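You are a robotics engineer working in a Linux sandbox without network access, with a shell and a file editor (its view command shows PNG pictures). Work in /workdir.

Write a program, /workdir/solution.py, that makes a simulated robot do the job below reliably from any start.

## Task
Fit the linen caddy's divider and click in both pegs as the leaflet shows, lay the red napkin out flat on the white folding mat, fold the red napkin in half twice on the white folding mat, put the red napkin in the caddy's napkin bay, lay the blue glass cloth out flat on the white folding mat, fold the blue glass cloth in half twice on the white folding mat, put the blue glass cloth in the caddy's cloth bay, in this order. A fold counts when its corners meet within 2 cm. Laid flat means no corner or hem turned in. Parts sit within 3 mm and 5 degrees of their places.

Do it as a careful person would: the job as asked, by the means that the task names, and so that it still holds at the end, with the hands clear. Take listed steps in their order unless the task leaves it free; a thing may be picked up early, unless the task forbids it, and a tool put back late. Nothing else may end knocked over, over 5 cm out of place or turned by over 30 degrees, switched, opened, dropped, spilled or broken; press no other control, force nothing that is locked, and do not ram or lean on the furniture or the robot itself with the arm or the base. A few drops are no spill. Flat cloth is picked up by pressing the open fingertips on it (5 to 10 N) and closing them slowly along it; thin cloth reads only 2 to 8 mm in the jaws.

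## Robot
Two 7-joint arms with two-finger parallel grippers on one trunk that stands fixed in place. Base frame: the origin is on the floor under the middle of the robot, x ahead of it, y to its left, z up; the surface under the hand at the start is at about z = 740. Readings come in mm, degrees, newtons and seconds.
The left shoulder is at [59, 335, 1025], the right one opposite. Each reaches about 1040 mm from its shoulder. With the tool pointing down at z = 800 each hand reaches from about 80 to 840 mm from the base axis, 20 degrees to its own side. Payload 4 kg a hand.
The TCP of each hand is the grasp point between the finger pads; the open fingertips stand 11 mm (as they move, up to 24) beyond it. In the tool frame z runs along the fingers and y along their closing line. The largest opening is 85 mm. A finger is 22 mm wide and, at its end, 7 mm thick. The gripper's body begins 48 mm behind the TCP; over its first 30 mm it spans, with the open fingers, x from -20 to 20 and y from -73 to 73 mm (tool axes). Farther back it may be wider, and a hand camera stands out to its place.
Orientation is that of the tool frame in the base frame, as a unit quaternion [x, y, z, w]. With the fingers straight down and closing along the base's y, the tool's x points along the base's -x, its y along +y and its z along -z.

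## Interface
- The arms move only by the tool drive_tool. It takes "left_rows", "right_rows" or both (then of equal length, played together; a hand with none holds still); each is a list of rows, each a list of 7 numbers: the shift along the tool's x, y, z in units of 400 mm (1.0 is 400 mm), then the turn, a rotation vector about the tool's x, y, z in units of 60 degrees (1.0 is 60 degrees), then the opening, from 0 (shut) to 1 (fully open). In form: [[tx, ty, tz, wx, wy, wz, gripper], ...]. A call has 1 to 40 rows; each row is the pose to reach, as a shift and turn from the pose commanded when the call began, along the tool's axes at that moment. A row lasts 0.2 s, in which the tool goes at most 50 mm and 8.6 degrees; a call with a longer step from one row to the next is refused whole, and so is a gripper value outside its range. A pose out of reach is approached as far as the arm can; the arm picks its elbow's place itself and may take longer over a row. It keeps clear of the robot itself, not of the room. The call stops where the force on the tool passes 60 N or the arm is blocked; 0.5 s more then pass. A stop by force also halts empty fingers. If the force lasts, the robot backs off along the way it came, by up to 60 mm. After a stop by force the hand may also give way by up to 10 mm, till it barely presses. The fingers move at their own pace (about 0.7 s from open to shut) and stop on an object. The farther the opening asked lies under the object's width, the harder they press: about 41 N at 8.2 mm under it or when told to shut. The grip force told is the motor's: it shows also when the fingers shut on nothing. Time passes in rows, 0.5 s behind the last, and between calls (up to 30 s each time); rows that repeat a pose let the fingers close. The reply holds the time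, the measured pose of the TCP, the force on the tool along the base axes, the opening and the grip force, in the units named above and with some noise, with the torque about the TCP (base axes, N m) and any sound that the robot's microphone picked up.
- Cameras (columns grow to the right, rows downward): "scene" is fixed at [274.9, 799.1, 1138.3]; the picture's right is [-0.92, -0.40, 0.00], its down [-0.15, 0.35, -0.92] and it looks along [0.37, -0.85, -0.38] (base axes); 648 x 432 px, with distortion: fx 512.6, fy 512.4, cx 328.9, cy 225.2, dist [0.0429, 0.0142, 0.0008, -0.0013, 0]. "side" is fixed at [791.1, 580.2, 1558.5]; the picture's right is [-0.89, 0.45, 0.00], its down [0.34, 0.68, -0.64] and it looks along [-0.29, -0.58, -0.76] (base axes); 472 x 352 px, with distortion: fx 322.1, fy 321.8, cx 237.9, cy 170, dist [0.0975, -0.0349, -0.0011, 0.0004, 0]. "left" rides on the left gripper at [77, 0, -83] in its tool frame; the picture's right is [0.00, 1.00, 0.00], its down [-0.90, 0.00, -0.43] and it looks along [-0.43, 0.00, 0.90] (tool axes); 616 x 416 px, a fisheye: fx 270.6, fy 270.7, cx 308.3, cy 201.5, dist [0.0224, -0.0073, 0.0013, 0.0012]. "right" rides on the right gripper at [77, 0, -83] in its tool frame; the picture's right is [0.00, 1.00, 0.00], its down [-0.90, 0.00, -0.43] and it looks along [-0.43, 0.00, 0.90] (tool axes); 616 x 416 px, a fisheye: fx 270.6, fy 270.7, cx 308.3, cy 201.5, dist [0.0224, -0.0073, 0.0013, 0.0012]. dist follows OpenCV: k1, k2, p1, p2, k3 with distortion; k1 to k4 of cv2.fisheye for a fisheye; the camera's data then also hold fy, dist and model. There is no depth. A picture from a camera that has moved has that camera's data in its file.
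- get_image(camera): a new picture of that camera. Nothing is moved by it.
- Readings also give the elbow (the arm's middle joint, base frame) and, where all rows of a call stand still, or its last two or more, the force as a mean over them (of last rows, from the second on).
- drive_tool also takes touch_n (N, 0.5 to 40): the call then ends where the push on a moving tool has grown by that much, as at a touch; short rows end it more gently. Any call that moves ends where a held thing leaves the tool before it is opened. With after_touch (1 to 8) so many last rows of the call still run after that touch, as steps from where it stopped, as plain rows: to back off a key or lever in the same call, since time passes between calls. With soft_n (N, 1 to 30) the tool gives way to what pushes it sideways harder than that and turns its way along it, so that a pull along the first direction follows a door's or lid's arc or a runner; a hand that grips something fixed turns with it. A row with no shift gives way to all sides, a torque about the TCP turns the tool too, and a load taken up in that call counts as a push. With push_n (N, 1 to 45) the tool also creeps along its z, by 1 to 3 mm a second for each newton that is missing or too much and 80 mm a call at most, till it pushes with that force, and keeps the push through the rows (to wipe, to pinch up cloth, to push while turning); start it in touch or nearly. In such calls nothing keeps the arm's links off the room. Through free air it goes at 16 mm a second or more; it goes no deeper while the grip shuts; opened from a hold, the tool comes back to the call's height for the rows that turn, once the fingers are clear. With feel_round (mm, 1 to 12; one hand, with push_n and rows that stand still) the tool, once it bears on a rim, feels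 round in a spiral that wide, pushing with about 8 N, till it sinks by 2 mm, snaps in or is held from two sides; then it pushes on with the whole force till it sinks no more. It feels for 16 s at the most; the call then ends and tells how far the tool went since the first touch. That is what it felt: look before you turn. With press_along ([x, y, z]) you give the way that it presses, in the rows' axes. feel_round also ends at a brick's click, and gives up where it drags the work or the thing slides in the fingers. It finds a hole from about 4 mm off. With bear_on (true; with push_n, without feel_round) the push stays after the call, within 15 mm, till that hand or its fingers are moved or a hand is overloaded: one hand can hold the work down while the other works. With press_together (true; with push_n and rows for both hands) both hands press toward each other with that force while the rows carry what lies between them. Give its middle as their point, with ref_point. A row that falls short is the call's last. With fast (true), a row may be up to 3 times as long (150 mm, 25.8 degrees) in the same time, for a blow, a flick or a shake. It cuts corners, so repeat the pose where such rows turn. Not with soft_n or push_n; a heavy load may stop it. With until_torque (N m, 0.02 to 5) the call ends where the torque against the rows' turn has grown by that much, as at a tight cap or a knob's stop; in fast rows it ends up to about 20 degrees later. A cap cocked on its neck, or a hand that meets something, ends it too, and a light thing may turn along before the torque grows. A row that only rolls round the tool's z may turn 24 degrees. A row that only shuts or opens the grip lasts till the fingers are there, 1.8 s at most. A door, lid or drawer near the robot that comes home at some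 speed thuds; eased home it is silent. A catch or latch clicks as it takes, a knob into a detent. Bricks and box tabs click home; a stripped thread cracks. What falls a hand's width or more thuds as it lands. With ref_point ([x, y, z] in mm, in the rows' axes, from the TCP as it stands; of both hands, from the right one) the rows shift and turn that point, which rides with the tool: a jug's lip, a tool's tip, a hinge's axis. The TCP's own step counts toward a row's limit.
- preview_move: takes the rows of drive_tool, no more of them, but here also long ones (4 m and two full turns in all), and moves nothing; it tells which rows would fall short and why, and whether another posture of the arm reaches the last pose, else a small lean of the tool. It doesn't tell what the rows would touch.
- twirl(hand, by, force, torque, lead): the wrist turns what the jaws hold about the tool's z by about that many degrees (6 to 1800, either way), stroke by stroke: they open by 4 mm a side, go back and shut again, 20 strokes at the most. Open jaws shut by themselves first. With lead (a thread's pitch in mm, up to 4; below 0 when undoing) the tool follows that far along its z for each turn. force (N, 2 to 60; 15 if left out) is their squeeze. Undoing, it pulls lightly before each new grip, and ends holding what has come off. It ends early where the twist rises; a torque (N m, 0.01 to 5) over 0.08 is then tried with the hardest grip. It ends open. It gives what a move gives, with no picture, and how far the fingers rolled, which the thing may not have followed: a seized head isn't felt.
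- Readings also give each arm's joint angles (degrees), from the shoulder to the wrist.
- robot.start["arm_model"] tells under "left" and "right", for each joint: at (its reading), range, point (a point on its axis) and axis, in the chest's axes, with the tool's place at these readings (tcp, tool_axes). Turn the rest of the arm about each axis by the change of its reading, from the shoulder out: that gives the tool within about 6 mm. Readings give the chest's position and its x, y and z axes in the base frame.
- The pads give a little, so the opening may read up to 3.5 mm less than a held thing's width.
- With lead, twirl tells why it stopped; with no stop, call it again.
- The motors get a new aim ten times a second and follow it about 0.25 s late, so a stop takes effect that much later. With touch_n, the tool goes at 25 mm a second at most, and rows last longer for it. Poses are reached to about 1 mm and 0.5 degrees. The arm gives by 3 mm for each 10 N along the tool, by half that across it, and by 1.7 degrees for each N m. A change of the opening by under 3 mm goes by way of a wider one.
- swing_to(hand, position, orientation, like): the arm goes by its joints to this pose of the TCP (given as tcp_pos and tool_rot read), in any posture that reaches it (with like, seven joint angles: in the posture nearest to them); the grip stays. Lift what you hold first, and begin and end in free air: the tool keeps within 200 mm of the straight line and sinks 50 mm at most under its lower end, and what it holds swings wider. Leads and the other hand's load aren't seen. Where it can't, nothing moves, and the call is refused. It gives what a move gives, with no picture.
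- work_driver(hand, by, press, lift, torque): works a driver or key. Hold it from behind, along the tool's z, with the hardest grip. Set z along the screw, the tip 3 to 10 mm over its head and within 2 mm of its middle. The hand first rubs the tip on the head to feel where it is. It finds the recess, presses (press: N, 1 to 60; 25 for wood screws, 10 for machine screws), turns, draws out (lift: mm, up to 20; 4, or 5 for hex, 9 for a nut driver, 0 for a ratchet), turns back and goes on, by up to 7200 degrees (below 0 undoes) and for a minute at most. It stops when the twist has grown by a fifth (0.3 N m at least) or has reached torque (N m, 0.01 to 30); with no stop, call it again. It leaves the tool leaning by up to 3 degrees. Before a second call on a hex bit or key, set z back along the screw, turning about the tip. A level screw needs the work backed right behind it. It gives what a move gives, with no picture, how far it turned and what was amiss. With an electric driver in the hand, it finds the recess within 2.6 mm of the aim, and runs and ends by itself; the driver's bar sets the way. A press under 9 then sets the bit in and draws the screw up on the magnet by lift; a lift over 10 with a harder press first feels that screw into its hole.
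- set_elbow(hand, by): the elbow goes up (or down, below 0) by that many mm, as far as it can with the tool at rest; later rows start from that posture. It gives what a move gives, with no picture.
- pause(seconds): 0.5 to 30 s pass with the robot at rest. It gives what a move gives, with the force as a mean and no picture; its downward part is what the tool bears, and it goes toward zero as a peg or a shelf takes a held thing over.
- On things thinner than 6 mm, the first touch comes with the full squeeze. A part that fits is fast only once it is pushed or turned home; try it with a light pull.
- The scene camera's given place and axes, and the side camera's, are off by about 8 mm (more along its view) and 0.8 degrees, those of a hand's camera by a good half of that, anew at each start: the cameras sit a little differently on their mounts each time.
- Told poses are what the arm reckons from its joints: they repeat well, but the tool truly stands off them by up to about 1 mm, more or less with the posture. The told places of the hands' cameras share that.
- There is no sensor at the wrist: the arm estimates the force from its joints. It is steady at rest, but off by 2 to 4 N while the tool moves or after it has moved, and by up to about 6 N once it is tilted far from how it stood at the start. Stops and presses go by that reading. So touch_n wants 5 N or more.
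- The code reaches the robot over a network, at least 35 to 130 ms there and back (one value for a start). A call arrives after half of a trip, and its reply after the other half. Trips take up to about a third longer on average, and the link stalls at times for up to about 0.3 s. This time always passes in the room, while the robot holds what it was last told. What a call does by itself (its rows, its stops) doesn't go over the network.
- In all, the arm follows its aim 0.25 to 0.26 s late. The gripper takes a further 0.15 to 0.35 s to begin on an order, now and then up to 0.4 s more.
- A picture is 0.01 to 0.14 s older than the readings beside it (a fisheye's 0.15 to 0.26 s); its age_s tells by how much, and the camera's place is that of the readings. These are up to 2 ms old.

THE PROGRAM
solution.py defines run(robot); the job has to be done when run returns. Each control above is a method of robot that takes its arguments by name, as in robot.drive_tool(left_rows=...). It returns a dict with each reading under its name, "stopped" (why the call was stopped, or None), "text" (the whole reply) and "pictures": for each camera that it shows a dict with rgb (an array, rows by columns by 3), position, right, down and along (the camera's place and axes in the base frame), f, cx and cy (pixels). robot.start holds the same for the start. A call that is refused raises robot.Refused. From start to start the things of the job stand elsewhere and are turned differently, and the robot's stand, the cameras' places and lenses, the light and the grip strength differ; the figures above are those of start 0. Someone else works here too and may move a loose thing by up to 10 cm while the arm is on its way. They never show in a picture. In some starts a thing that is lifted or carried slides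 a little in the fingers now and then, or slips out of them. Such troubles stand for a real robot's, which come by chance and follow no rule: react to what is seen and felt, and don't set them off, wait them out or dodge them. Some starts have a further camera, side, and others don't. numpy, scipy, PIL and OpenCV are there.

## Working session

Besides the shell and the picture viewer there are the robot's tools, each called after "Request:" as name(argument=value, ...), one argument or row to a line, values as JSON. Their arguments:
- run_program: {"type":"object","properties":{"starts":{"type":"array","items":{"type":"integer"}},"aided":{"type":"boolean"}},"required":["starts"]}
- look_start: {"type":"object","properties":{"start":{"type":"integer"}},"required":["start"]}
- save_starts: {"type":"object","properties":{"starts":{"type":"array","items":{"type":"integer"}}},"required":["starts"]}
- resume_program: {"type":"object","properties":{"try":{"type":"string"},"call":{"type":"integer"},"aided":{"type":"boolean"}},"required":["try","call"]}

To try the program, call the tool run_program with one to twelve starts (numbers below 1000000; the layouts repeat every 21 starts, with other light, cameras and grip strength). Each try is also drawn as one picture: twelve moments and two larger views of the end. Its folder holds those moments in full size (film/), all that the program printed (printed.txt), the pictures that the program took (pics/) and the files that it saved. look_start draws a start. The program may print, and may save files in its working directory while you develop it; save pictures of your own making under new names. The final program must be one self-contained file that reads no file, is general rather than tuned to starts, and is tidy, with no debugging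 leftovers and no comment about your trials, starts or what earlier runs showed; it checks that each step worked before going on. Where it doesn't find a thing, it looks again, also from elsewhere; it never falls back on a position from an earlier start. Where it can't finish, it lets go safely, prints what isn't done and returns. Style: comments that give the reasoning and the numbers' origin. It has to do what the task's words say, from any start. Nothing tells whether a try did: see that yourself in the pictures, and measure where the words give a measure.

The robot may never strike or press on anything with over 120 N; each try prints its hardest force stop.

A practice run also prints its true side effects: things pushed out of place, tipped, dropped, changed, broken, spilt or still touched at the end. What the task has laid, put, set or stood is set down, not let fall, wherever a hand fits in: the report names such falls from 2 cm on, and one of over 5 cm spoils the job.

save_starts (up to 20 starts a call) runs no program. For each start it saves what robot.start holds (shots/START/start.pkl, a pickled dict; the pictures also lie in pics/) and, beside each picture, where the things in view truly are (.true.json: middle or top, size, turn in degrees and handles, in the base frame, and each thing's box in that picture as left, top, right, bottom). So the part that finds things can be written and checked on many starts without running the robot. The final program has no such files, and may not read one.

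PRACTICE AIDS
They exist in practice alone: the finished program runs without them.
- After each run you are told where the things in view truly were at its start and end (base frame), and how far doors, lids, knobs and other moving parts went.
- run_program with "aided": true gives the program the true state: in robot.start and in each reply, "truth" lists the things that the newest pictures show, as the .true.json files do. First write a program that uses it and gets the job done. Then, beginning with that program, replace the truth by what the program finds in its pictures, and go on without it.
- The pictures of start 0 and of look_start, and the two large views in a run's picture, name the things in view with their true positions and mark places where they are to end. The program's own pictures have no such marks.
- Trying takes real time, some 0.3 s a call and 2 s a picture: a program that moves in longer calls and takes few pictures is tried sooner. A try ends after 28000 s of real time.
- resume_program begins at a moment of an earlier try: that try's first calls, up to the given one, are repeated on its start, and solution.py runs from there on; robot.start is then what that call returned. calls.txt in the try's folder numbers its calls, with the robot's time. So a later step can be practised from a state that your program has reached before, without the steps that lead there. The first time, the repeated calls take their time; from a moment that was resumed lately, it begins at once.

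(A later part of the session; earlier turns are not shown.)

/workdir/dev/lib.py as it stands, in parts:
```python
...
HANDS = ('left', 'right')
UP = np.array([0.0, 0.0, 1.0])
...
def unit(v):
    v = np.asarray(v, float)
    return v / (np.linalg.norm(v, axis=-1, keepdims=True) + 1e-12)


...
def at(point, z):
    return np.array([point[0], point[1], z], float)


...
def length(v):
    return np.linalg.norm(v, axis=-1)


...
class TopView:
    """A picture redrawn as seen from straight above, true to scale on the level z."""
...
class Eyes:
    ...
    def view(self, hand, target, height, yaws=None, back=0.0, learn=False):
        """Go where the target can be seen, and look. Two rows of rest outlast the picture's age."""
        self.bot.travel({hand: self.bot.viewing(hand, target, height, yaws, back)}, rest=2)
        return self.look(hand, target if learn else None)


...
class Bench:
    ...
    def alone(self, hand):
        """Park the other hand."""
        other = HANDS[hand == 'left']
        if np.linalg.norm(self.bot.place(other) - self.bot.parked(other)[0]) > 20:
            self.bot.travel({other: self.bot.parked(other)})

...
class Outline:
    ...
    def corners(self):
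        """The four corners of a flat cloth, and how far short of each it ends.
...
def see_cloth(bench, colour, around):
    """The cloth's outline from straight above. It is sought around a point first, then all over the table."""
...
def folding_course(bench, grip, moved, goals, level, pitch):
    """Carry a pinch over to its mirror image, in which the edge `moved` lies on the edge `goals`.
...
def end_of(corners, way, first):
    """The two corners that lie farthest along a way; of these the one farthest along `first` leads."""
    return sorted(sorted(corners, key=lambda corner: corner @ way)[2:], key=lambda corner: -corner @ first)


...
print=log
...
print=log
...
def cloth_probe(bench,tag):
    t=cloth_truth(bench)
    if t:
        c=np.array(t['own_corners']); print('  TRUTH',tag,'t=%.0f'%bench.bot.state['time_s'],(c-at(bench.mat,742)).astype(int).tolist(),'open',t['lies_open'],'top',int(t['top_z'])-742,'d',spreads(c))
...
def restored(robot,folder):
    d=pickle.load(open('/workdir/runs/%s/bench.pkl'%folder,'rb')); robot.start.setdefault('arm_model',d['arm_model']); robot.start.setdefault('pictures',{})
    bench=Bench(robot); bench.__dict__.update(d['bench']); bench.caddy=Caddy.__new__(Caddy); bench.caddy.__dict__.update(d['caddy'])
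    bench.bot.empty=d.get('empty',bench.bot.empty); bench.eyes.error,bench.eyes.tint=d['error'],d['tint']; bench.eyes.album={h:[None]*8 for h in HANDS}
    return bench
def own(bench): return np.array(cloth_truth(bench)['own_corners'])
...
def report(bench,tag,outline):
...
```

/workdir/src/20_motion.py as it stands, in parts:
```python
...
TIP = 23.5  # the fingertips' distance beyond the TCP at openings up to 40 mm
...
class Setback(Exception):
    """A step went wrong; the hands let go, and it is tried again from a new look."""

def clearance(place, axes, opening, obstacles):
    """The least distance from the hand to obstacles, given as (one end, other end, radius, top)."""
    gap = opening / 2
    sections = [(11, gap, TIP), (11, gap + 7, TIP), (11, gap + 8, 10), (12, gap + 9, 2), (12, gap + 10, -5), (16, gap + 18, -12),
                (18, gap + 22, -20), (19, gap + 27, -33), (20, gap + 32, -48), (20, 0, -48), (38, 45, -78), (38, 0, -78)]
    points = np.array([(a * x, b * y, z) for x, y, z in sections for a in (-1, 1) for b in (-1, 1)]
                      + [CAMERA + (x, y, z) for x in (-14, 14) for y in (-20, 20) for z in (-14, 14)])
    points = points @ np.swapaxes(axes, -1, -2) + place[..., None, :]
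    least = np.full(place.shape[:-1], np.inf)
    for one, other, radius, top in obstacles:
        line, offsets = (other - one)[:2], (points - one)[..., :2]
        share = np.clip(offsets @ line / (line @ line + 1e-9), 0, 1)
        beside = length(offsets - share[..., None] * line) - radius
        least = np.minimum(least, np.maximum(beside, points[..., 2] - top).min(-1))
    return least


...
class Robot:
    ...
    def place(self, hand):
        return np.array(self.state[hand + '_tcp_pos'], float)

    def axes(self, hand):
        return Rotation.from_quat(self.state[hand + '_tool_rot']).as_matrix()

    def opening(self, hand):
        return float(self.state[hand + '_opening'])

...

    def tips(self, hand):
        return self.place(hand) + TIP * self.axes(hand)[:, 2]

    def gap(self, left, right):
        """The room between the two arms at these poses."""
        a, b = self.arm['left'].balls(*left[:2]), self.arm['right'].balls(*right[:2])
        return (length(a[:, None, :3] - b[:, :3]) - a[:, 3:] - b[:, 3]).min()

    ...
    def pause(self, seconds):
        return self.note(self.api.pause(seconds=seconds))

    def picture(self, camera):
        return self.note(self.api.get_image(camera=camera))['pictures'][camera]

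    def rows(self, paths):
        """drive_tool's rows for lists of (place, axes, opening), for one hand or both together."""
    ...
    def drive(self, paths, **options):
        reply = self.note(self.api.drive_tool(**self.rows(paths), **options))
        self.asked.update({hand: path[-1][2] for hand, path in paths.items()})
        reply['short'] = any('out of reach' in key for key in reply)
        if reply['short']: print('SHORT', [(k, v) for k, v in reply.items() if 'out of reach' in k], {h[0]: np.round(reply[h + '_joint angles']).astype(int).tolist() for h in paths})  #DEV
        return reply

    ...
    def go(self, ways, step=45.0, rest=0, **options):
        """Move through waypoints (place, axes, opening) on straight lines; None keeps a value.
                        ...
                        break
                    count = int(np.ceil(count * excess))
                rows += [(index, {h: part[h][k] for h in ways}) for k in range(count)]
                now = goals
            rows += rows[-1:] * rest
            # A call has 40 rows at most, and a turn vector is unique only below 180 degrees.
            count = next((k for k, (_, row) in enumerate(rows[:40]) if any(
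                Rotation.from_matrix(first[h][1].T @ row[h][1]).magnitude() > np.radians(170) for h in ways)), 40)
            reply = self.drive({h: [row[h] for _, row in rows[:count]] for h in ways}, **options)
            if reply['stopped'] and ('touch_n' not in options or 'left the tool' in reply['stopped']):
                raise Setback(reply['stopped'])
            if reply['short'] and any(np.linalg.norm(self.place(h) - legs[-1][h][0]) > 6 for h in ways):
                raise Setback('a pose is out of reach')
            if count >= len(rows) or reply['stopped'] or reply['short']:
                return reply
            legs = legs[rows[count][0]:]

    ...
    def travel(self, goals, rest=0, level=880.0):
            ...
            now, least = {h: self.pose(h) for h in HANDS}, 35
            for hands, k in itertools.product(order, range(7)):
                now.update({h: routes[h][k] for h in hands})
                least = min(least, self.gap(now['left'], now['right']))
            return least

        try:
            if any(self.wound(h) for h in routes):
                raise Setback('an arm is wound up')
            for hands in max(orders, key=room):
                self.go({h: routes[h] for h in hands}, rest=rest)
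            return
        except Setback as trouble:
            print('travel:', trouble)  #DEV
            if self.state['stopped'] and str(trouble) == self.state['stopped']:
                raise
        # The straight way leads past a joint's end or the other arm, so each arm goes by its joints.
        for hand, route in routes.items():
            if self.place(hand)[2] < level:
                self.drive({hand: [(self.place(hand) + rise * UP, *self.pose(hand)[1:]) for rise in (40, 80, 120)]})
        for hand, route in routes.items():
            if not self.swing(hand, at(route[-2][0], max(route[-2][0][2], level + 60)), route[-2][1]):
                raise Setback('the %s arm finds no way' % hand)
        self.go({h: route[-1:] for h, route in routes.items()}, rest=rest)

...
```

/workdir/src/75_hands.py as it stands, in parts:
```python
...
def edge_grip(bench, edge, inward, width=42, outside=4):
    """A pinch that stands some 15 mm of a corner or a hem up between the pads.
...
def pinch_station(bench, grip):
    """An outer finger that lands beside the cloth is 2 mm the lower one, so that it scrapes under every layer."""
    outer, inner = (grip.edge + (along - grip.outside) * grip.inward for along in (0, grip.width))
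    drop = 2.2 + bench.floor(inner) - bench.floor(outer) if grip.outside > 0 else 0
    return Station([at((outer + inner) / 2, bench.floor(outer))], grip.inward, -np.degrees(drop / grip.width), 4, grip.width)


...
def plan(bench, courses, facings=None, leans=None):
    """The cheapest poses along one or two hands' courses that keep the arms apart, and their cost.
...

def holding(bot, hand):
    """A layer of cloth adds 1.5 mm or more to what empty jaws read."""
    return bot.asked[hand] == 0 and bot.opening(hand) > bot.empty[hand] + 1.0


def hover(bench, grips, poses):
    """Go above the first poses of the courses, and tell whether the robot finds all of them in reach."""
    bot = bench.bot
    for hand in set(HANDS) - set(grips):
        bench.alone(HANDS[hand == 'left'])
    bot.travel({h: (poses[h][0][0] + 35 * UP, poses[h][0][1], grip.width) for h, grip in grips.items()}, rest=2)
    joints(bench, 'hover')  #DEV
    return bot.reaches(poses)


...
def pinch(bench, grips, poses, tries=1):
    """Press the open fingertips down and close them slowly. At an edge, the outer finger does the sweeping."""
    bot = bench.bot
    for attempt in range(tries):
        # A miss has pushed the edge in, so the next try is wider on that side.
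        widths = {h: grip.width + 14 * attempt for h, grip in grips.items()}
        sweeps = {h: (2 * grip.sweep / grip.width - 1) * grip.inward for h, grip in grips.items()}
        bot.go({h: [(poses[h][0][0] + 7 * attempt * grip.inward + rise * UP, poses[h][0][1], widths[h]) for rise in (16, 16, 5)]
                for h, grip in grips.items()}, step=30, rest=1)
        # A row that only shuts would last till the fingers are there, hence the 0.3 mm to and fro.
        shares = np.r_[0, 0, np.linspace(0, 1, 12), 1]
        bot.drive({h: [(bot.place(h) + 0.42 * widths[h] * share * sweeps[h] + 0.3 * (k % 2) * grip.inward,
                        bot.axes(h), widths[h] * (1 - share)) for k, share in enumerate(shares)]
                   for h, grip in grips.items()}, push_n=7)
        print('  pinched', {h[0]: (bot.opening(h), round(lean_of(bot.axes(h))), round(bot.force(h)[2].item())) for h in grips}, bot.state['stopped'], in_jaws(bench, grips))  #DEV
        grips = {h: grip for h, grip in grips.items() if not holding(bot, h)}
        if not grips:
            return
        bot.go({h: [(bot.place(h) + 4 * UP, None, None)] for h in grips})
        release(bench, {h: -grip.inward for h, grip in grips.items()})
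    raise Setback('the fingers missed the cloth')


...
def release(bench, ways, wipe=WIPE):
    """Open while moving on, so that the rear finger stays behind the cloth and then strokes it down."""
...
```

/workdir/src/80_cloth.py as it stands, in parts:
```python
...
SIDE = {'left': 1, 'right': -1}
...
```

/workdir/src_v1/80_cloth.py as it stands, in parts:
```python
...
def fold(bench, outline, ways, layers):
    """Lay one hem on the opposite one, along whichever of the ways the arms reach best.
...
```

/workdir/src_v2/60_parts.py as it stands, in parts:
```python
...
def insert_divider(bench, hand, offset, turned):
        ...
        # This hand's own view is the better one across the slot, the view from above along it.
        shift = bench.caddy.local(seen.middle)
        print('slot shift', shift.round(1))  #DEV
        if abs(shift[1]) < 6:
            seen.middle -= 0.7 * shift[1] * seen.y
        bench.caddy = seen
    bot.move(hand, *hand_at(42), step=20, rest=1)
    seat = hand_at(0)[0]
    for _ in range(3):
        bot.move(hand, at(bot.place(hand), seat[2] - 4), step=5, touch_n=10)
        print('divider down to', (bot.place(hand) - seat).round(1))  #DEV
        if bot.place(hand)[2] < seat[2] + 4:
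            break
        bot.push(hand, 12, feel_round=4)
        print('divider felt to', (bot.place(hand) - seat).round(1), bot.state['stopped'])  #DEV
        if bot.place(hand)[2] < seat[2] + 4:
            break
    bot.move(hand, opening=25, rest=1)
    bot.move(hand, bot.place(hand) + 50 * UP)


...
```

```bash
cd /workdir; ls runs | tail -20; cat dev/e33.py; ls start0/pics; cat start0/pics/000_scene.true.json 2>/dev/null | head -60
```

```text
034_start3
034_start55
034_start83
034_start90
035_start254
035_start276
035_start300
035_start323
035_start349
035_start375
035_start398
035_start401
035_start423
035_start447
035_start470
035_start496
036_start496
037_start496
038_start496
039_start496
def run(robot):
    bench=restored(robot,'035_start496'); bench.colour='blue'; bot=bench.bot; bot.picture('scene')
    _go=bot.go
    def go(*a,**k):
        for _ in range(4):
            try: return _go(*a,**k)
            except Setback as e: print('   again',str(e)[:60])
    bot.go=go
    T={'A':(56,[(13,0),(19,22),(32,33),(52,37),(60,35),(54,4)]),
       'B':(56,[(16,0),(22,18),(36,28),(54,30),(64,28),(56,4)]),
       'D':(50,[(12,0),(17,16),(28,25),(44,29),(52,27),(46,4)])}
    for i,names in enumerate((('A','B'),('B','A'),('D','D'),('D','D'))):
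        far=i%2==0
        C=own(bench); ks=dict(zip(HANDS,(3,0) if far else (2,1))); grips={}
        for h,k in ks.items():
            o=ks[HANDS[h=='left']]; along=unit(at(C[o]-C[k],0)); inward=np.cross(UP,along); inward*=np.sign(inward@(C.mean(0)-C[k]))
            diag=names[0]=='D'; grips[h]=edge_grip(bench,at(C[k],742)+(0 if diag else 8)*along,unit(inward+along*diag),T[names[h=='right']][0],7)
        poses={}
        for h,g in grips.items():
            st=pinch_station(bench,g); st=st._replace(pitch=st.pitch-1); f=facing_away(grips)[h][0]
            poses[h]=list(hand_options(bench,h,[st],f,0)[11][1])
        hover(bench,grips,poses); print(names,'far' if far else 'near',[round(lean_of(bot.axes(h))) for h in HANDS],(C[:,2]-742).round())
        out={h:'' for h in HANDS}
        def rel():
            for h,g in grips.items():
                d=own(bench)[ks[h]]-g.edge; t=bot.tips(h)-g.edge
                out[h]+=' (%.0f,%.0f|%.0f,%.0f)'%(t@g.inward-bot.opening(h)/2,t[2],d@g.inward,d[2])
        bot.go({h:[(poses[h][0][0]+z*UP,poses[h][0][1],g.width) for z in (16,5)] for h,g in grips.items()},step=30,rest=1)
        paths={h:T[names[h=='right']][1] for h in HANDS}; sh=np.r_[0,0,0,0,.25,.5,.75,1,1]
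        bot.drive({h:[(bot.place(h)+(0.5*(paths[h][0][0]+7)*s+0.3*(i%2))*g.inward,bot.axes(h),g.width-(paths[h][0][0]+7)*s) for i,s in enumerate(sh)] for h,g in grips.items()},push_n=6); rel()
        base={h:bot.place(h) for h in HANDS}
        for j in range(1,6):
            bot.go({h:[(base[h]+(paths[h][min(j,len(paths[h])-1)][0]-paths[h][0][0])*g.inward+paths[h][min(j,len(paths[h])-1)][1]*UP,None,None)] for h,g in grips.items()},step=6); rel()
        w={h:bot.asked[h] for h in HANDS}
        bot.drive({h:[(bot.place(h)-(0.45*w[h]*s+0.3*(i%2))*g.inward,bot.axes(h),w[h]*(1-s)) for i,s in enumerate(np.r_[np.linspace(0,1,6)[1:],1])] for h,g in grips.items()}); rel()
        print('  open',[bot.opening(h) for h in HANDS],in_jaws(bench,HANDS))
        bot.go({h:[(bot.place(h)+6*UP,None,None)] for h in HANDS})
        bot.go({h:[(bot.place(h)-6*g.inward,None,14),(bot.place(h)-60*g.inward,None,14),(bot.place(h)-60*g.inward+40*UP,None,None)] for h,g in grips.items()},step=12); rel()
        for h in HANDS: print('  ',names[h=='right'],out[h])
    see_cloth(bench,'blue',bench.mat)
000_left.json
000_left.png
000_right.json
000_right.png
000_scene.json
000_scene.png
000_side.json
000_side.png
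```

View /workdir/start0/pics/000_scene.png

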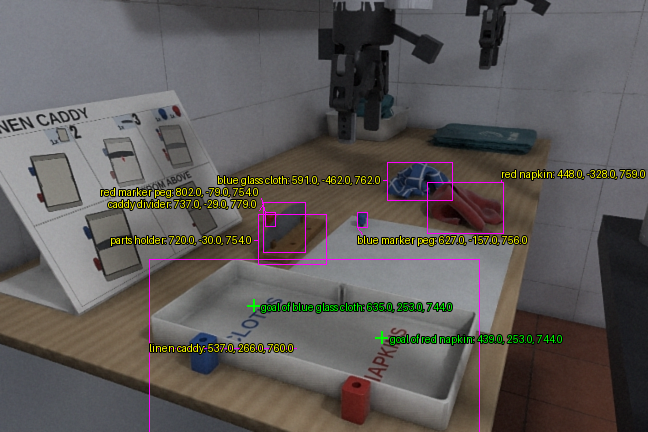

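```bash
cd /workdir; ls runs/035_start496 runs/035_start496/pics | head -80; grep -n "ONCE\|TWICE\|STOWED\|LOOK" runs/035_start496/log.txt runs/035_start375/log.txt | cut -c1-220; ls runs | head -60 | tr '\n' ' '
```

```text
runs/035_start496:
bench.pkl
calls.txt
film
film.png
log.txt
look01.jpg
look01.pkl
look02.jpg
look02.pkl
look03.jpg
look03.pkl
look04.jpg
look04.pkl
look05.jpg
look05.pkl
look06.jpg
look06.pkl
look07.jpg
look07.pkl
look08.jpg
look08.pkl
look09.jpg
look09.pkl
look10.jpg
look10.pkl
pics
printed.txt
solution.py

runs/035_start496/pics:
000_left.json
000_left.png
000_right.json
000_right.png
000_scene.json
000_scene.png
000_side.json
000_side.png
008_left.json
008_left.png
009_right.json
009_right.png
012_left.json
012_left.png
013_right.json
013_right.png
015_left.json
015_left.png
016_right.json
016_right.png
019_right.json
019_right.png
033_right.json
033_right.png
044_scene.json
044_scene.png
056_right.json
056_right.png
066_scene.json
066_scene.png
077_right.json
077_right.png
080_right.json
080_right.png
091_scene.json
091_scene.png
102_right.json
102_right.png
108_right.json
108_right.png
115_scene.json
115_scene.png
122_right.json
122_right.png
130_scene.json
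130_scene.png
138_right.json
138_right.png
146_scene.json
runs/035_start496/log.txt:7:LOOK 1 blue area 0.22 box [174.6 150.2] whole True
runs/035_start496/log.txt:12:LOOK 2 blue area 0.38 box [118.2 314.4] whole True
runs/035_start496/log.txt:21:LOOK 3 blue area 0.58 box [347.2 192.4] whole True
runs/035_start496/log.txt:30:LOOK 4 blue area 0.93 box [263.4 323.3] whole False
runs/035_start496/log.txt:32:LOOK 5 blue area 0.93 box [264.3 322.3] whole True
runs/035_start496/log.txt:42:LOOK 6 blue area 1.01 box [320.6 282.8] whole True
runs/035_start496/log.txt:46:LOOK 7 blue area 1.02 box [320.9 283.1] whole True
runs/035_start496/log.txt:57:LOOK 8 blue area 0.51 box [319.  140.4] whole True
runs/035_start496/log.txt:59:ONCE t=227 sides [307, 138, 303, 128] ERR [((0, 1), [-25, 18, 2]), ((3, 2), [1, -6, 19])] z [1, 3, 20, 1] top 20
runs/035_start496/log.txt:60:CHECKPOINT ONCE t 227.2 real 436 cpu 12
runs/035_start496/log.txt:68:LOOK 9 blue area 0.24 box [136.9 174.6] whole True
runs/035_start496/log.txt:70:TWICE t=269 sides [170, 154, 87, 204] SPREAD xy 98 3d 99 [[-28, -49], [-30, -10], [38, 25], [20, 35]] z [12, 26, 4, 1] top 39
runs/035_start496/log.txt:71:CHECKPOINT TWICE t 269.4 real 540 cpu 13
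runs/035_start496/log.txt:79:LOOK 10 blue area 0.25 box [160.2 169.4] whole True
runs/035_start496/log.txt:81:STOWED t=299 sides [160, 202, 186, 166] SPREAD xy 136 3d 138 [[-36, -4], [30, 24], [52, 37], [-47, -56]] z [3, 3, 28, 4] top 50 in bay [ -84. -109.] [73. 76.]
runs/035_start496/log.txt:82:CHECKPOINT STOWED t 299.2 real 618 cpu 15
runs/035_start375/log.txt:7:LOOK 1 blue area 0.22 box [174.  149.2] whole True
runs/035_start375/log.txt:12:LOOK 2 blue area 0.52 box [196.7 312.3] whole True
runs/035_start375/log.txt:21:LOOK 3 blue area 0.76 box [247.7 324.8] whole False
runs/035_start375/log.txt:23:LOOK 4 blue area 0.77 box [247.6 324.7] whole True
runs/035_start375/log.txt:32:LOOK 5 blue area 1.01 box [316.1 281.8] whole True
runs/035_start375/log.txt:43:LOOK 6 blue area 0.50 box [319.6 143.7] whole True
runs/035_start375/log.txt:45:ONCE t=183 sides [293, 137, 308, 138] ERR [((0, 1), [15, -35, 15]), ((3, 2), [11, 9, 8])] z [1, 16, 12, 4] top 23
runs/035_start375/log.txt:46:CHECKPOINT ONCE t 183.4 real 324 cpu 11
runs/035_start375/log.txt:54:LOOK 7 blue area 0.27 box [156.  160.9] whole False
runs/035_start375/log.txt:56:LOOK 8 blue area 0.27 box [155. 163.] whole True
runs/035_start375/log.txt:58:TWICE t=223 sides [156, 161, 142, 153] SPREAD xy 30 3d 31 [[0, 19], [12, -5], [-3, -6], [-10, -9]] z [1, 9, 5, 8] top 24
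runs/035_start375/log.txt:59:CHECKPOINT TWICE t 223.3 real 398 cpu 12
runs/035_start375/log.txt:67:LOOK 9 blue area 0.31 box [153.3 228.3] whole True
runs/035_start375/log.txt:69:STOWED t=259 sides [159, 202, 142, 243] SPREAD xy 232 3d 233 [[90, -143], [-39, 33], [-26, 52], [-25, 59]] z [51, 12, 25, 31] top 58 in bay [ -70. -135.] [121.  67.]
runs/035_start375/log.txt:70:CHECKPOINT STOWED t 259.1 real 476 cpu 13
003_start0 004_start0 005_start18 005_start2 006_start0 006_start18 006_start2 007_start18 008_start18 009_start18 010_start18 010_start2 011_start2 012_start2 013_start2 014_start2 015_start2 016_start2 017_start2 018_start2 019_start2 020_start2 021_start2 022_start2 023_start0 024_start1 024_start11 024_start14 024_start15 024_start16 024_start5 025_start0 025_start11 026_start0 026_start10 026_start12 026_start3 026_start4 026_start6 026_start7 026_start8 027_start12 027_start15 027_start32 028_start0 028_start12 028_start15 028_start32 029_start1 029_start11 029_start2 029_start5 030_start2 031_start2 032_start2 033_start13 033_start2 033_start23 033_start24 034_start123 
```

```bash
cd /workdir; cat src/30_eyes.py; cat dev/rows.py dev/mont.py
```

```text
# ---------------------------------------------------------------- pictures

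TABLE = 740.0  # height of the work surface, as the robot's description gives it


def camera_axes(cam):
    return np.array([cam['right'], cam['down'], cam['along']], float).T


def remounted(cam, error):
    """A picture's camera after a shift (mm) and a turn (degrees) in its own axes."""
    axes = camera_axes(cam)
    turned = axes @ Rotation.from_rotvec(np.radians(error[3:])).as_matrix()
    return dict(cam, position=cam['position'] + axes @ error[:3],
                right=turned[:, 0], down=turned[:, 1], along=turned[:, 2])


def free_pixels(cam, place, axes, opening):
    """The pixels of a hand's picture that lie inside the lens circle and show no gripper."""
    rows, columns = np.indices(cam['rgb'].shape[:2])
    free = (np.hypot(columns - cam['cx'], rows - cam['cy']) < 1.08 * cam['f']).astype(np.uint8)
    # Cross-sections (half width, inner y, outer y, z) of a finger and of the body, 2 mm too large.
    gap, tip = opening / 2, 26 - 13 * (opening / Robot.FULL) ** 3
    pad = [(13, gap - 2, gap + 10, tip), (14, gap - 2, gap + 12, tip - 40)]
    links = [(19, gap - 4, gap + 24, tip - 40), (20, 0, 48 + gap / 2, -62)]
    body = [(39, 0, 48, -62), (42, 0, 76, -85)]
    for side in (1, -1):
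        for part in (pad, links, body):
            ends = np.array([[(x, side * y, z) for x in (-half, half) for y in np.linspace(inner, outer, 5)]
                             for half, inner, outer, z in part])
            points = np.concatenate([ends[0] + (ends[1] - ends[0]) * s for s in np.linspace(0, 1, 5)])
            cv2.fillConvexPoly(free, cv2.convexHull(project(cam, points @ axes.T + place).astype(np.int32)), 0)
    return free


class TopView:
    """A picture redrawn as seen from straight above, true to scale on the level z."""

    def __init__(self, cam, centre, half, z, scale=1.0):
        self.cam, self.scale, self.z = cam, scale, z
        self.origin = np.array(centre[:2], float) - half
        steps = np.arange(0, 2 * half, scale)
        self.grid = np.stack(np.meshgrid(self.origin[0] + steps, self.origin[1] + steps, [z], indexing='ij'), -1)[:, :, 0]
        pixels = project(cam, self.grid).astype(np.float32)
        self.rgb = cv2.remap(cam['rgb'], pixels, None, cv2.INTER_LINEAR)
        self.seen = cv2.remap(cam['free'], pixels, None, cv2.INTER_NEAREST) > 0

    def points(self, cells):
        """Base-frame points of cells given as OpenCV gives them (column, row)."""
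        flat = self.origin + np.asarray(cells, float)[..., ::-1] * self.scale
        return np.concatenate([flat, np.full_like(flat[..., :1], self.z)], -1)

    def sample(self, values, points):
        cells = (np.asarray(points, float)[..., :2] - self.origin) / self.scale
        return ndimage.map_coordinates(values.astype(np.float32), np.moveaxis(cells, -1, 0), order=1, mode='nearest')


def mount_error(pictures, centre):
    """How a hand camera sits off its told place, from pictures of one scene out of several poses.

    The rays to a feature from two poses must meet."""
    sift, found = cv2.SIFT_create(contrastThreshold=0.012), []
    for cam in pictures:
        view = TopView(cam, centre, 450, TABLE + 10, 1.2)
        marks, looks = sift.detectAndCompute(cv2.cvtColor(view.rgb, cv2.COLOR_RGB2GRAY),
                                             ndimage.binary_erosion(view.seen, iterations=8).astype(np.uint8))
        if len(marks) > 1:
            found.append((cam, view.points([mark.pt for mark in marks]), looks))
    pairs = []
    for (one, here, looks), (other, there, others) in itertools.combinations(found, 2):
        # Things on the table are under 60 mm high, so a true match is never far off in the top view.
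        nearby = (np.linalg.norm(here[:, None] - there, axis=2) < 45).astype(np.uint8)
        matches = [m[0] for m in cv2.BFMatcher().knnMatch(looks, others, k=2, mask=nearby)
                   if len(m) == 2 and m[0].distance < min(0.75 * m[1].distance, 250)]
        if matches:
            pairs.append((one, project(one, here[[m.queryIdx for m in matches]]),
                          other, project(other, there[[m.trainIdx for m in matches]])))

    def misses(error):
        """By how many pixels each pair of rays fails to meet."""
        out = [np.zeros(0)]
        for one, here, other, there in pairs:
            one, other = remounted(one, error), remounted(other, error)
            a, b, base = rays(one, here), rays(other, there), unit(other['position'] - one['position'])
            out.append(one['f'] * np.cross(a, b) @ base / np.sqrt((np.cross(base, a) ** 2 + np.cross(base, b) ** 2).sum(1)))
        return np.concatenate(out)

    usual = np.array([4, 4, 7, 0.4, 0.4, 0.4])  # the description's figures for a hand camera
    error = np.zeros(6)
    for limit in (10, 4, 2, 1.2):
        good = np.abs(misses(error)) < limit
        error = optimize.least_squares(lambda e: np.r_[misses(e)[good] / 0.4, e / usual], error, loss='soft_l1').x
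    return error


def shaded(cam, tint):
    """Add maps that run from 0 to 1 for the colours of the job; they are NaN where nothing is seen.

    They rest on colour ratios, which shadows leave alone. Against the mat's white, log(r/g) and
    log(b/g) are about (0.17, -0.25) for wood, (0.8, 0) for the red things and (-0.4, 0.4) for the
    blue ones; the divider is neutral and half as bright as the mat."""
    rgb = cv2.GaussianBlur(cam['rgb'].astype(np.float32), (0, 0), 0.7) / tint + 6
    r, b = np.log(rgb[..., 0] / rgb[..., 1]), np.log(rgb[..., 2] / rgb[..., 1])
    light = rgb.max(2)
    neutral = np.clip(1.3 - np.hypot(r, b) / 0.2, 0, 1)
    sample = (cam['free'] > 0) & (neutral > 0.8) & (cam['rgb'].max(2) < 245)
    light /= max(np.percentile(light[sample], 80) if sample.any() else 0, np.median(light[cam['free'] > 0]))
    maps = {'red': (r + np.minimum(b, 0)) / 0.45, 'blue': np.minimum(2 * b, b - r) / 0.45, 'light': light / 2,
            'white': np.minimum(neutral, (light - 0.3) / 0.25),
            'grey': np.minimum(neutral, np.minimum((0.75 - light) / 0.2, (light - 0.1) / 0.1))}
    return dict(cam, **{name: np.where(cam['free'] > 0, np.clip(values, 0, 1), np.nan).astype(np.float32)
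                        for name, values in maps.items()})


def shown(cam, name, points):
    """One of the maps of shaded() at points of the base frame."""
    return ndimage.map_coordinates(cam[name], np.moveaxis(project(cam, points)[..., ::-1], -1, 0), order=1, cval=np.nan)


class Eyes:
    """The hand cameras, corrected for how they sit on their mounts and for their colour casts."""

    def __init__(self, bot):
        self.bot = bot
        self.error = {h: np.zeros(6) for h in HANDS}
        self.tint = {h: np.ones(3, np.float32) for h in HANDS}
        self.album = {h: [self.noted(h, bot.state['pictures'][h])] if h in bot.state['pictures'] else [] for h in HANDS}

    def noted(self, hand, cam):
        cam = {key: np.array(value) if isinstance(value, list) else value for key, value in cam.items()}
        return dict(cam, hand=hand, gripper=(self.bot.place(hand), self.bot.axes(hand), self.bot.opening(hand)))

    def masked(self, cam):
        return dict(cam, free=free_pixels(remounted(cam, self.error[cam['hand']]), *cam['gripper']))

    def corrected(self, cam):
        return shaded(remounted(self.masked(cam), self.error[cam['hand']]), self.tint[cam['hand']])

    def learn_mount(self, hand, centre):
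        self.error[hand] = mount_error([self.masked(cam) for cam in self.album[hand]], centre)
        print('mount', hand, self.error[hand].round(2))  #DEV

    def learn_tint(self, hand, mat):
        """The mat is white, so its colour in the pictures is the camera's cast."""
        points = mat + grid(np.arange(-120, 121, 12), np.arange(-120, 121, 12), 0)
        colours = []
        for cam in map(self.corrected, self.album[hand]):
            columns, rows = project(cam, points[shown(cam, 'white', points) > 0.3]).astype(int).T
            colours.append(cam['rgb'][rows, columns])
        colours = np.concatenate(colours)
        if len(colours) > 50:
            tint = np.median(colours / colours.mean(1, keepdims=True), 0)
            self.tint[hand] = tint.astype(np.float32)

    def look(self, hand, learn=None):
        """A new picture. With `learn` (the place looked at) it also serves to refine the mount."""
        cam = self.noted(hand, self.bot.picture(hand))
        if learn is not None and len(self.album[hand]) < 8:
            self.album[hand].append(cam)
            self.learn_mount(hand, learn)
        return self.corrected(cam)

    def view(self, hand, target, height, yaws=None, back=0.0, learn=False):
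        """Go where the target can be seen, and look. Two rows of rest outlast the picture's age."""
        self.bot.travel({hand: self.bot.viewing(hand, target, height, yaws, back)}, rest=2)
        return self.look(hand, target if learn else None)
"""rows.py scale RUN... : one row of (whole) look sketches per run -> view/a.png"""
import sys,glob,cv2,numpy as np,re
sc=float(sys.argv[1]); rows=[]
for r in sys.argv[2:]:
    log=open('/workdir/runs/%s/log.txt'%r).read()
    ok=[int(m.group(1)) for m in re.finditer(r'LOOK (\d+) \w+ area.*whole True',log)]
    ims=[cv2.resize(cv2.imread('/workdir/runs/%s/look%02d.jpg'%(r,k))[20:500,20:500],None,fx=sc,fy=sc,interpolation=cv2.INTER_AREA) for k in ok]
    for im,k in zip(ims,ok): cv2.putText(im,'%s:%d'%(r.split('start')[1],k),(2,im.shape[0]-4),0,0.5,(0,0,0),2)
    rows.append(ims)
n=min(max(map(len,rows)),int(1900/(480*sc))); out=[]
for ims in rows:
    for a in range(0,len(ims),n):
        part=ims[a:a+n]; out.append(np.hstack(part+[np.zeros_like(ims[0])]*(n-len(part))))
cv2.imwrite('/workdir/view/a.png',np.vstack(out))
import cv2,numpy as np,sys
def mont(ims,cols,out,scale=1.0,labels=None):
    ims=[cv2.imread(i) if isinstance(i,str) else i for i in ims]
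    ims=[cv2.resize(i,None,fx=scale,fy=scale,interpolation=cv2.INTER_AREA if scale<1 else cv2.INTER_CUBIC) for i in ims]
    h=max(i.shape[0] for i in ims); w=max(i.shape[1] for i in ims)
    rows=(len(ims)+cols-1)//cols
    M=np.zeros((rows*h,cols*w,3),np.uint8)
    for k,i in enumerate(ims):
        if i.ndim==2: i=cv2.cvtColor(i,cv2.COLOR_GRAY2BGR)
        r,c=divmod(k,cols); M[r*h:r*h+i.shape[0],c*w:c*w+i.shape[1]]=i
        if labels: cv2.putText(M,str(labels[k]),(c*w+4,r*h+16),0,0.55,(0,255,255),1,cv2.LINE_AA)
    cv2.imwrite(out,M)
if __name__=='__main__':
    out=sys.argv[1];cols=int(sys.argv[2]);sc=float(sys.argv[3]);fs=sys.argv[4:]
    mont(fs,cols,out,sc,[f.split('/')[-1] for f in fs])
```

```bash
cd /workdir; nproc; free -g | head -2; python3 dev/mont.py view/a.png 3 1.1 runs/035_start496/look07.jpg runs/035_start496/look08.jpg runs/035_start496/look09.jpg runs/035_start375/look06.jpg runs/035_start375/look08.jpg $(ls runs/035_start254/look*.jpg | tail -1); python3 -c "import mujoco" 2>&1; python3 -c "import numba" 2>&1; python3 -c "import torch" 2>&1
```

```text
2
               total        used        free      shared  buff/cache   available
Mem:               3           0           3           0           0           3
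Traceback (most recent call last):
  File "<string>", line 1, in <module>
    import numba
ModuleNotFoundError: No module named 'numba'
Traceback (most recent call last):
  File "<string>", line 1, in <module>
    import torch
ModuleNotFoundError: No module named 'torch'
```

View /workdir/view/a.png

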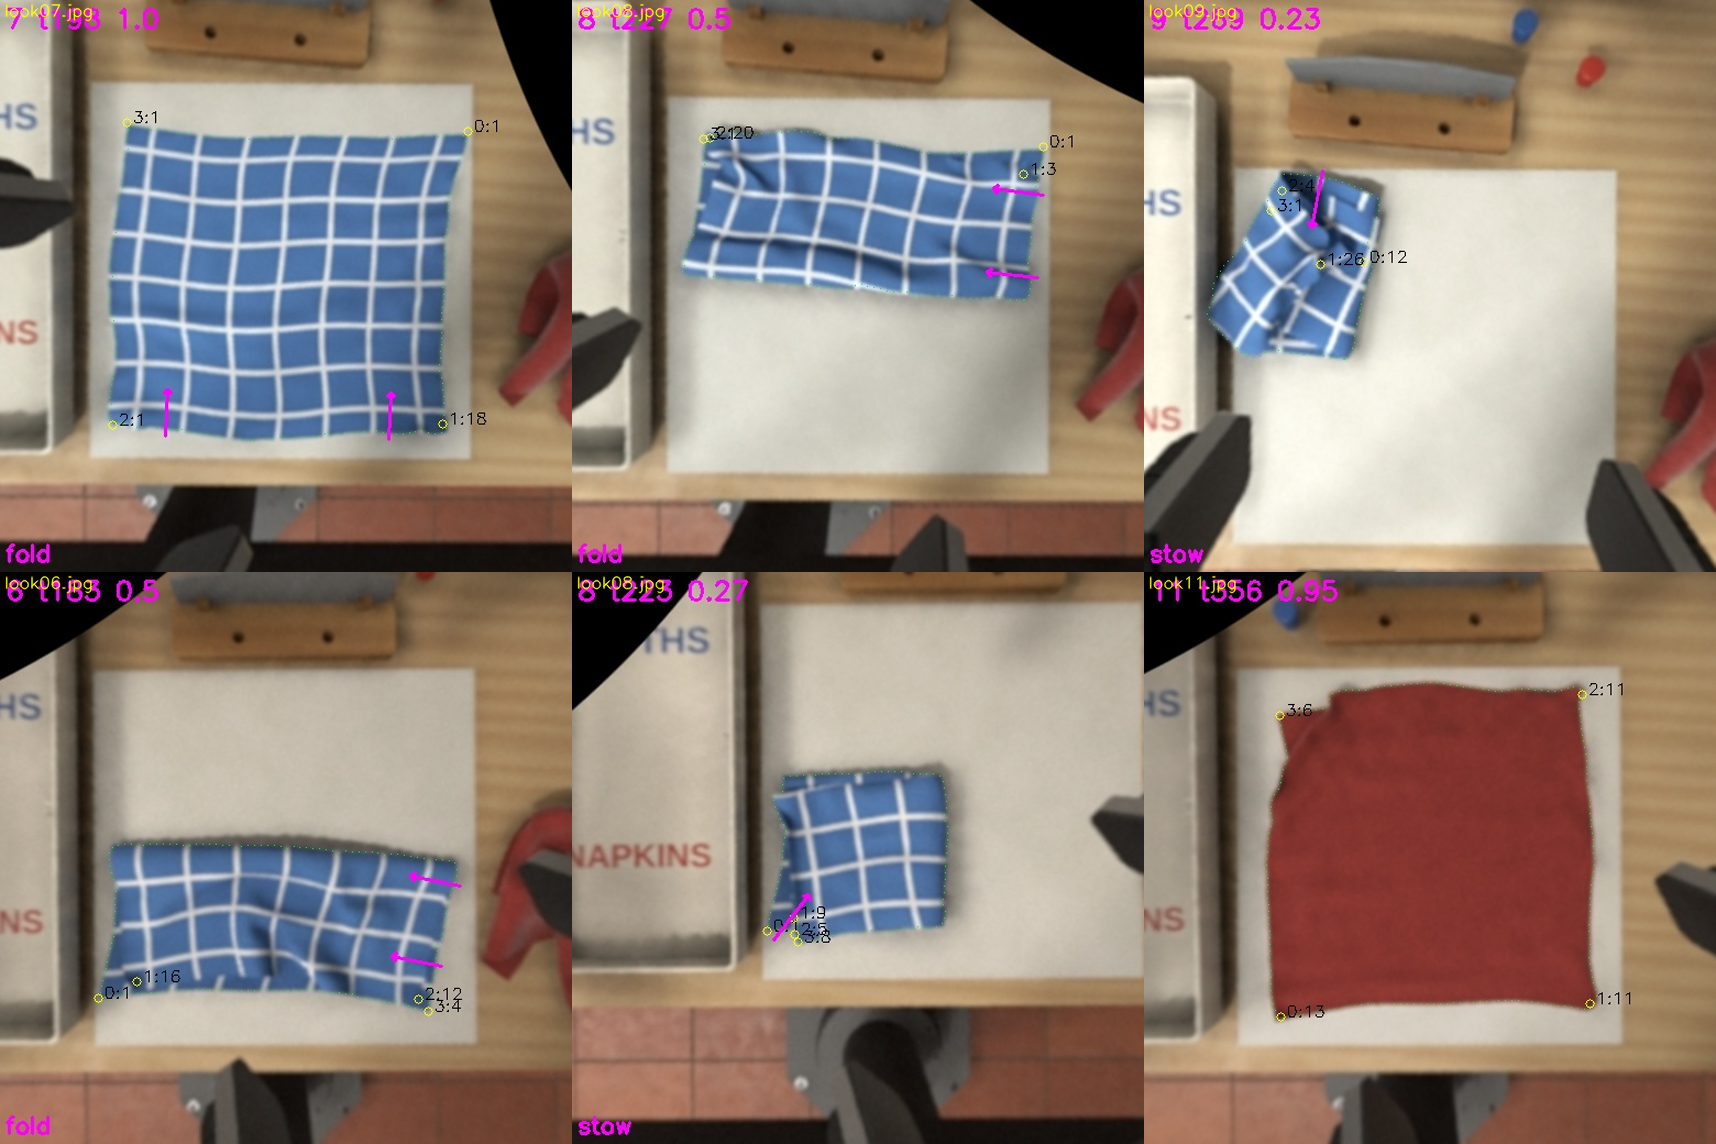

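```bash
cd /workdir; cp -r src src_v3; python3 - <<'E'
import re
p='src/20_motion.py'; s=open(p).read()
s=s.replace('''    def tips(self, hand):
        return self.place(hand) + TIP * self.axes(hand)[:, 2]
''','''    def tips(self, hand):
        return self.place(hand) + TIP * self.axes(hand)[:, 2]

    def holding(self, hand):
        """A layer of cloth, the thinnest thing here, adds 1.5 mm to what empty jaws read."""
        return self.asked[hand] == 0 and self.opening(hand) > self.empty[hand] + 1.0
''')
s=s.replace('''            reply = self.drive({h: [row[h] for _, row in rows[:count]] for h in ways}, **options)
            if reply['stopped'] and ('touch_n' not in options or 'left the tool' in reply['stopped']):
                raise Setback(reply['stopped'])
''','''            held = [h for h in HANDS if self.holding(h)]
            reply = self.drive({h: [row[h] for _, row in rows[:count]] for h in ways}, **options)
            if 'left the tool' in (reply['stopped'] or ''):
                # Cloth that only brushed the fingers ends a call too, so it is the jaws that tell.
                self.pause(0.7)
                if any(self.asked[h] == 0 and not self.holding(h) for h in held):
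                    raise Setback('it slid from the fingers')
                legs = legs[min(rows, key=lambda row: sum(length(row[1][h][0] - self.place(h)) for h in ways))[0]:]
                print('  (left the tool, going on)')  #DEV
                continue
            if reply['stopped'] and 'touch_n' not in options:
                raise Setback(reply['stopped'])
''')
s=s.replace('''            if self.state['stopped'] and str(trouble) == self.state['stopped']:
                raise
''','''            if not isinstance(trouble, Unreached):
                raise
''').replace("raise Setback('an arm is wound up')","raise Unreached('an arm is wound up')").replace("raise Setback('a pose is out of reach')","raise Unreached('a pose is out of reach')")
s=s.replace('''def clearance(place''','''class Unreached(Setback):
    """An arm can't go the way that was asked."""


def clearance(place''',1)
open(p,'w').write(s)
p='src/75_hands.py'; s=open(p).read()
a=s.index('def holding(bot, hand):'); b=s.index('def hover(')
s=s[:a]+s[b:]
s=re.sub(r'holding\(bot, (\w+)\)',r'bot.holding(\1)',s)
old=s[s.index("        # A row that only shuts would last"):s.index("        print('  pinched'")]
new='''        for _ in range(3):
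            # A row that only shuts would last till the fingers are there, hence the 0.3 mm to and fro.
            widths, shares = {h: bot.opening(h) for h in grips}, np.r_[0, 0, np.linspace(0, 1, 12), 1]
            if not bot.drive({h: [(bot.place(h) + 0.42 * widths[h] * share * sweeps[h] + 0.3 * (k % 2) * grip.inward,
                                   bot.axes(h), widths[h] * (1 - share)) for k, share in enumerate(shares)]
                              for h, grip in grips.items()}, push_n=7)['stopped']:
                break
'''
s=s.replace(old,new)
open(p,'w').write(s)
p='src/80_cloth.py'; s=open(p).read()
s=re.sub(r'holding\(bot, (\w+)\)',r'bot.holding(\1)',s)
open(p,'w').write(s)
E
grep -n "holding\|asked" src/60_parts.py; cat dev/mk.sh
cat > dev/e34.py <<'E'
def closeup(bench,p,tag):
    h='right' if p[1]<bench.mat[1] else 'left'; bench.alone(h); cam=bench.eyes.view(h,p,150)
    v=TopView(cam,p,60,745,0.3); im=np.ascontiguousarray(v.rgb[::-1,::-1,::-1]); cv2.imwrite('close_%s.png'%tag,im)
def run(robot):
    bench=restored(robot,'035_start496'); bench.colour='blue'; bot=bench.bot; bot.picture('scene')
    x,y,_=bench.mat_axes.T
    def tipgrips(ks,W):
        C=own(bench); g={}
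        for h,k in ks.items():
            inward=unit(unit(at(C[k-1]-C[k],0))+unit(at(C[(k+1)%4]-C[k],0)))
            back=17-np.sqrt(max(17**2-(C[k][2]-743)**2,25))
            g[h]=edge_grip(bench,at(C[k],742)-back*inward,inward,W[h],4)
        return g
    # far pair: narrow pinches, then let go backwards
    grips=tipgrips({'left':3,'right':0},{'left':24,'right':29})
    cost,poses=plan(bench,{h:[pinch_station(bench,g)] for h,g in grips.items()}); hover(bench,grips,poses)
    try: pinch(bench,grips,poses)
    except Setback as e: print(e)
    bot.go({h:[(bot.place(h)+5*UP,None,None)] for h in HANDS}); cloth_probe(bench,'up')
    release(bench,{h:-g.inward for h,g in grips.items()}); cloth_probe(bench,'released')
    outline=see_cloth(bench,'blue',bench.mat); corners=outline.corners()[0]
    grips=tipgrips({'left':2,'right':1},{'left':27,'right':27}); courses={}
    for h in HANDS:
        moved,goals=(end_of(corners,sign*x,SIDE[h]*y) for sign in (-1,1))
        courses[h]=folding_course(bench,grips[h],moved,goals,8,32)
    cost,poses=plan(bench,courses)
    fold(bench,[(cost,grips,poses,courses,x)],8)
    outline=see_cloth(bench,'blue',bench.mat); report(bench,'ONCE',outline)
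    C=own(bench)
    for k in (0,3): closeup(bench,at(C[k],742),'c%d'%k)
E
dev/mk.sh dev/e34.py
```

```text
#!/bin/bash
# mk.sh experiment.py -> solution.py (library + dev helpers + experiment); also dev/lib.py
cd /workdir
cat src/[1-8]*.py dev/devhead.py > dev/lib.py
[ -n "$1" ] && cat dev/lib.py "$1" > solution.py && python3 -m py_compile solution.py
exit 0
```

Request:
resume_program(
  try="035_start496",
  call=85,
  aided=true,
)

```text
start 496: the program crashed; ended at 243 s after 17 calls; force stops 0; side effects: glass cloth is still touched; picture: runs/040_start496/film.png
truly, at the start (base frame, mm): caddy divider middle [687.0, -114.0, 779.0], turned -94.0 degrees; red marker peg middle [701.0, -278.0, 754.0], turned -161.0 degrees; blue marker peg middle [740.0, -220.0, 754.0], turned 172.0 degrees; red napkin middle [398.0, -428.0, 759.0], its own corners [[420.0, -440.0, 741.0], [322.0, -348.0, 741.0], [317.0, -392.0, 741.0], [392.0, -477.0, 741.0]], 25% lying open; white folding mat top [447.0, -135.0, 742.0], turned 90.0 degrees; caddy's napkin bay top [389.0, 153.0, 744.0], turned 90.0 degrees; blue glass cloth middle [541.0, -562.0, 762.0], its own corners [[471.0, -561.0, 743.0], [510.0, -624.0, 741.0], [592.0, -614.0, 741.0], [527.0, -540.0, 741.0]], 23% lying open; caddy's cloth bay top [585.0, 153.0, 744.0], turned 90.0 degrees; linen caddy middle [487.0, 165.0, 760.0], turned 0.0 degrees; parts holder middle [670.0, -113.0, 754.0], turned -94.0 degrees
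truly, at the end (base frame, mm): caddy divider middle [687.0, -114.0, 779.0], turned -94.0 degrees; red marker peg middle [701.0, -278.0, 754.0], turned -161.0 degrees; blue marker peg middle [740.0, -220.0, 754.0], turned 172.0 degrees; red napkin middle [398.0, -428.0, 759.0], its own corners [[420.0, -440.0, 741.0], [322.0, -349.0, 741.0], [317.0, -392.0, 741.0], [392.0, -477.0, 741.0]], 26% lying open; white folding mat top [447.0, -135.0, 742.0], turned 90.0 degrees; caddy's napkin bay top [390.0, 154.0, 744.0], turned 90.0 degrees; blue glass cloth middle [436.0, -136.0, 744.0], its own corners [[572.0, -305.0, 744.0], [309.0, -278.0, 761.0], [320.0, 4.0, 743.0], [569.0, -4.0, 743.0]], 99% lying open; caddy's cloth bay top [586.0, 155.0, 744.0], turned 90.0 degrees; linen caddy middle [488.0, 167.0, 760.0], turned 0.0 degrees; parts holder middle [670.0, -113.0, 754.0], turned -94.0 degrees; descaler carton middle [389.0, 440.0, 749.0], turned -4.0 degrees
truly, parts that move: brown mailer right inner wall turns from 90 (shut) to 0 (open) degrees: 0 at the start, 0 to 0 on the way, 0 at the end; brown mailer right wall top turns from 90 (shut) to 0 (open) degrees: 0 at the start, 0 to 0 on the way, 0 at the end; brown mailer right outer wall turns from 90 (shut) to 0 (open) degrees: -0 at the start, -0 to -0 on the way, -0 at the end; brown mailer right back ear turns from 90 (shut) to 0 (open) degrees: 0 at the start, 0 to 0 on the way, 0 at the end; brown mailer right lid wing turns from 90 (shut) to 0 (open) degrees: 0 at the start, 0 to 0 on the way, 0 at the end; brown mailer right front ear turns from 90 (shut) to 0 (open) degrees: -0 at the start, -0 to -0 on the way, -0 at the end
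Traceback (most recent call last):
  File "solution.py", line 1974, in run
    fold(bench,[(cost,grips,poses,courses,x)],8)
    ~~~~^^^^^^^^^^^^^^^^^^^^^^^^^^^^^^^^^^^^^^^^
  File "solution.py", line 1732, in fold
    pinch(bench, grips, poses)
    ~~~~~^^^^^^^^^^^^^^^^^^^^^
  File "solution.py", line 1338, in pinch
    raise Setback('the fingers missed the cloth')
<run_path>.Setback: the fingers missed the cloth
```

```bash
cd /workdir; d=$(ls -d runs/* | tail -1); cat $d/log.txt | cut -c1-230; python3 dev/mont.py view/a.png 4 0.9 $d/look*.jpg $d/close*.png
```

```text
   q hover {'l': [39, 56, 20, 64, -24, 65, 31], 'r': [20, 47, 31, 90, -31, 55, -115]}
  pinched {'l': (1.6, 0, 7), 'r': (1.6, 0, 6)} None  l:c3[-1, 0, -1] r:c0[-2, 0, 1]
  TRUTH up t=208 [[112, -153, 3], [-139, -147, 18], [-140, 152, 1], [119, 127, 2]] open 0.98 top 18 d [252, 300, 261, 281, 397, 378]
  TRUTH released t=213 [[126, -170, 2], [-139, -147, 18], [-140, 152, 1], [122, 130, 1]] open 1.0 top 18 d [267, 300, 263, 301, 419, 382]
LOOK 1 blue area 1.03 box [321.3 283. ] whole True
  TRUTH  t=217 [[126, -170, 2], [-139, -147, 18], [-140, 152, 1], [122, 130, 1]] open 1.0 top 18 d [267, 300, 263, 301, 419, 382]
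  fold options [(10.0, 'lr', 0)]
   q hover {'l': [84, 36, 36, 118, -25, 30, -76], 'r': [9, 28, 22, 135, -42, 37, 2]}
 MOVE fold [] [(2, 0), (1, 11)]
  pinched {'l': (2.1, 8, 7), 'r': (0.7, -16, 8)} None  l:c2[0, -1, -2] r:c1[-1, 0, 6][ WARN:0@0.007] global loadsave.cpp:275 findDecoder imread_('runs/040_start496/close*.png'): can't open/read file: check file path/integrity
Traceback (most recent call last):
  File "/workdir/dev/mont.py", line 15, in <module>
    mont(fs,cols,out,sc,[f.split('/')[-1] for f in fs])
    ~~~~^^^^^^^^^^^^^^^^^^^^^^^^^^^^^^^^^^^^^^^^^^^^^^^
  File "/workdir/dev/mont.py", line 4, in mont
    ims=[cv2.resize(i,None,fx=scale,fy=scale,interpolation=cv2.INTER_AREA if scale<1 else cv2.INTER_CUBIC) for i in ims]
         ~~~~~~~~~~^^^^^^^^^^^^^^^^^^^^^^^^^^^^^^^^^^^^^^^^^^^^^^^^^^^^^^^^^^^^^^^^^^^^^^^^^^^^^^^^^^^^^^^
cv2.error: OpenCV(4.12.0) /io/opencv/modules/imgproc/src/resize.cpp:4208: error: (-215:Assertion failed) !ssize.empty() in function 'resize'
```

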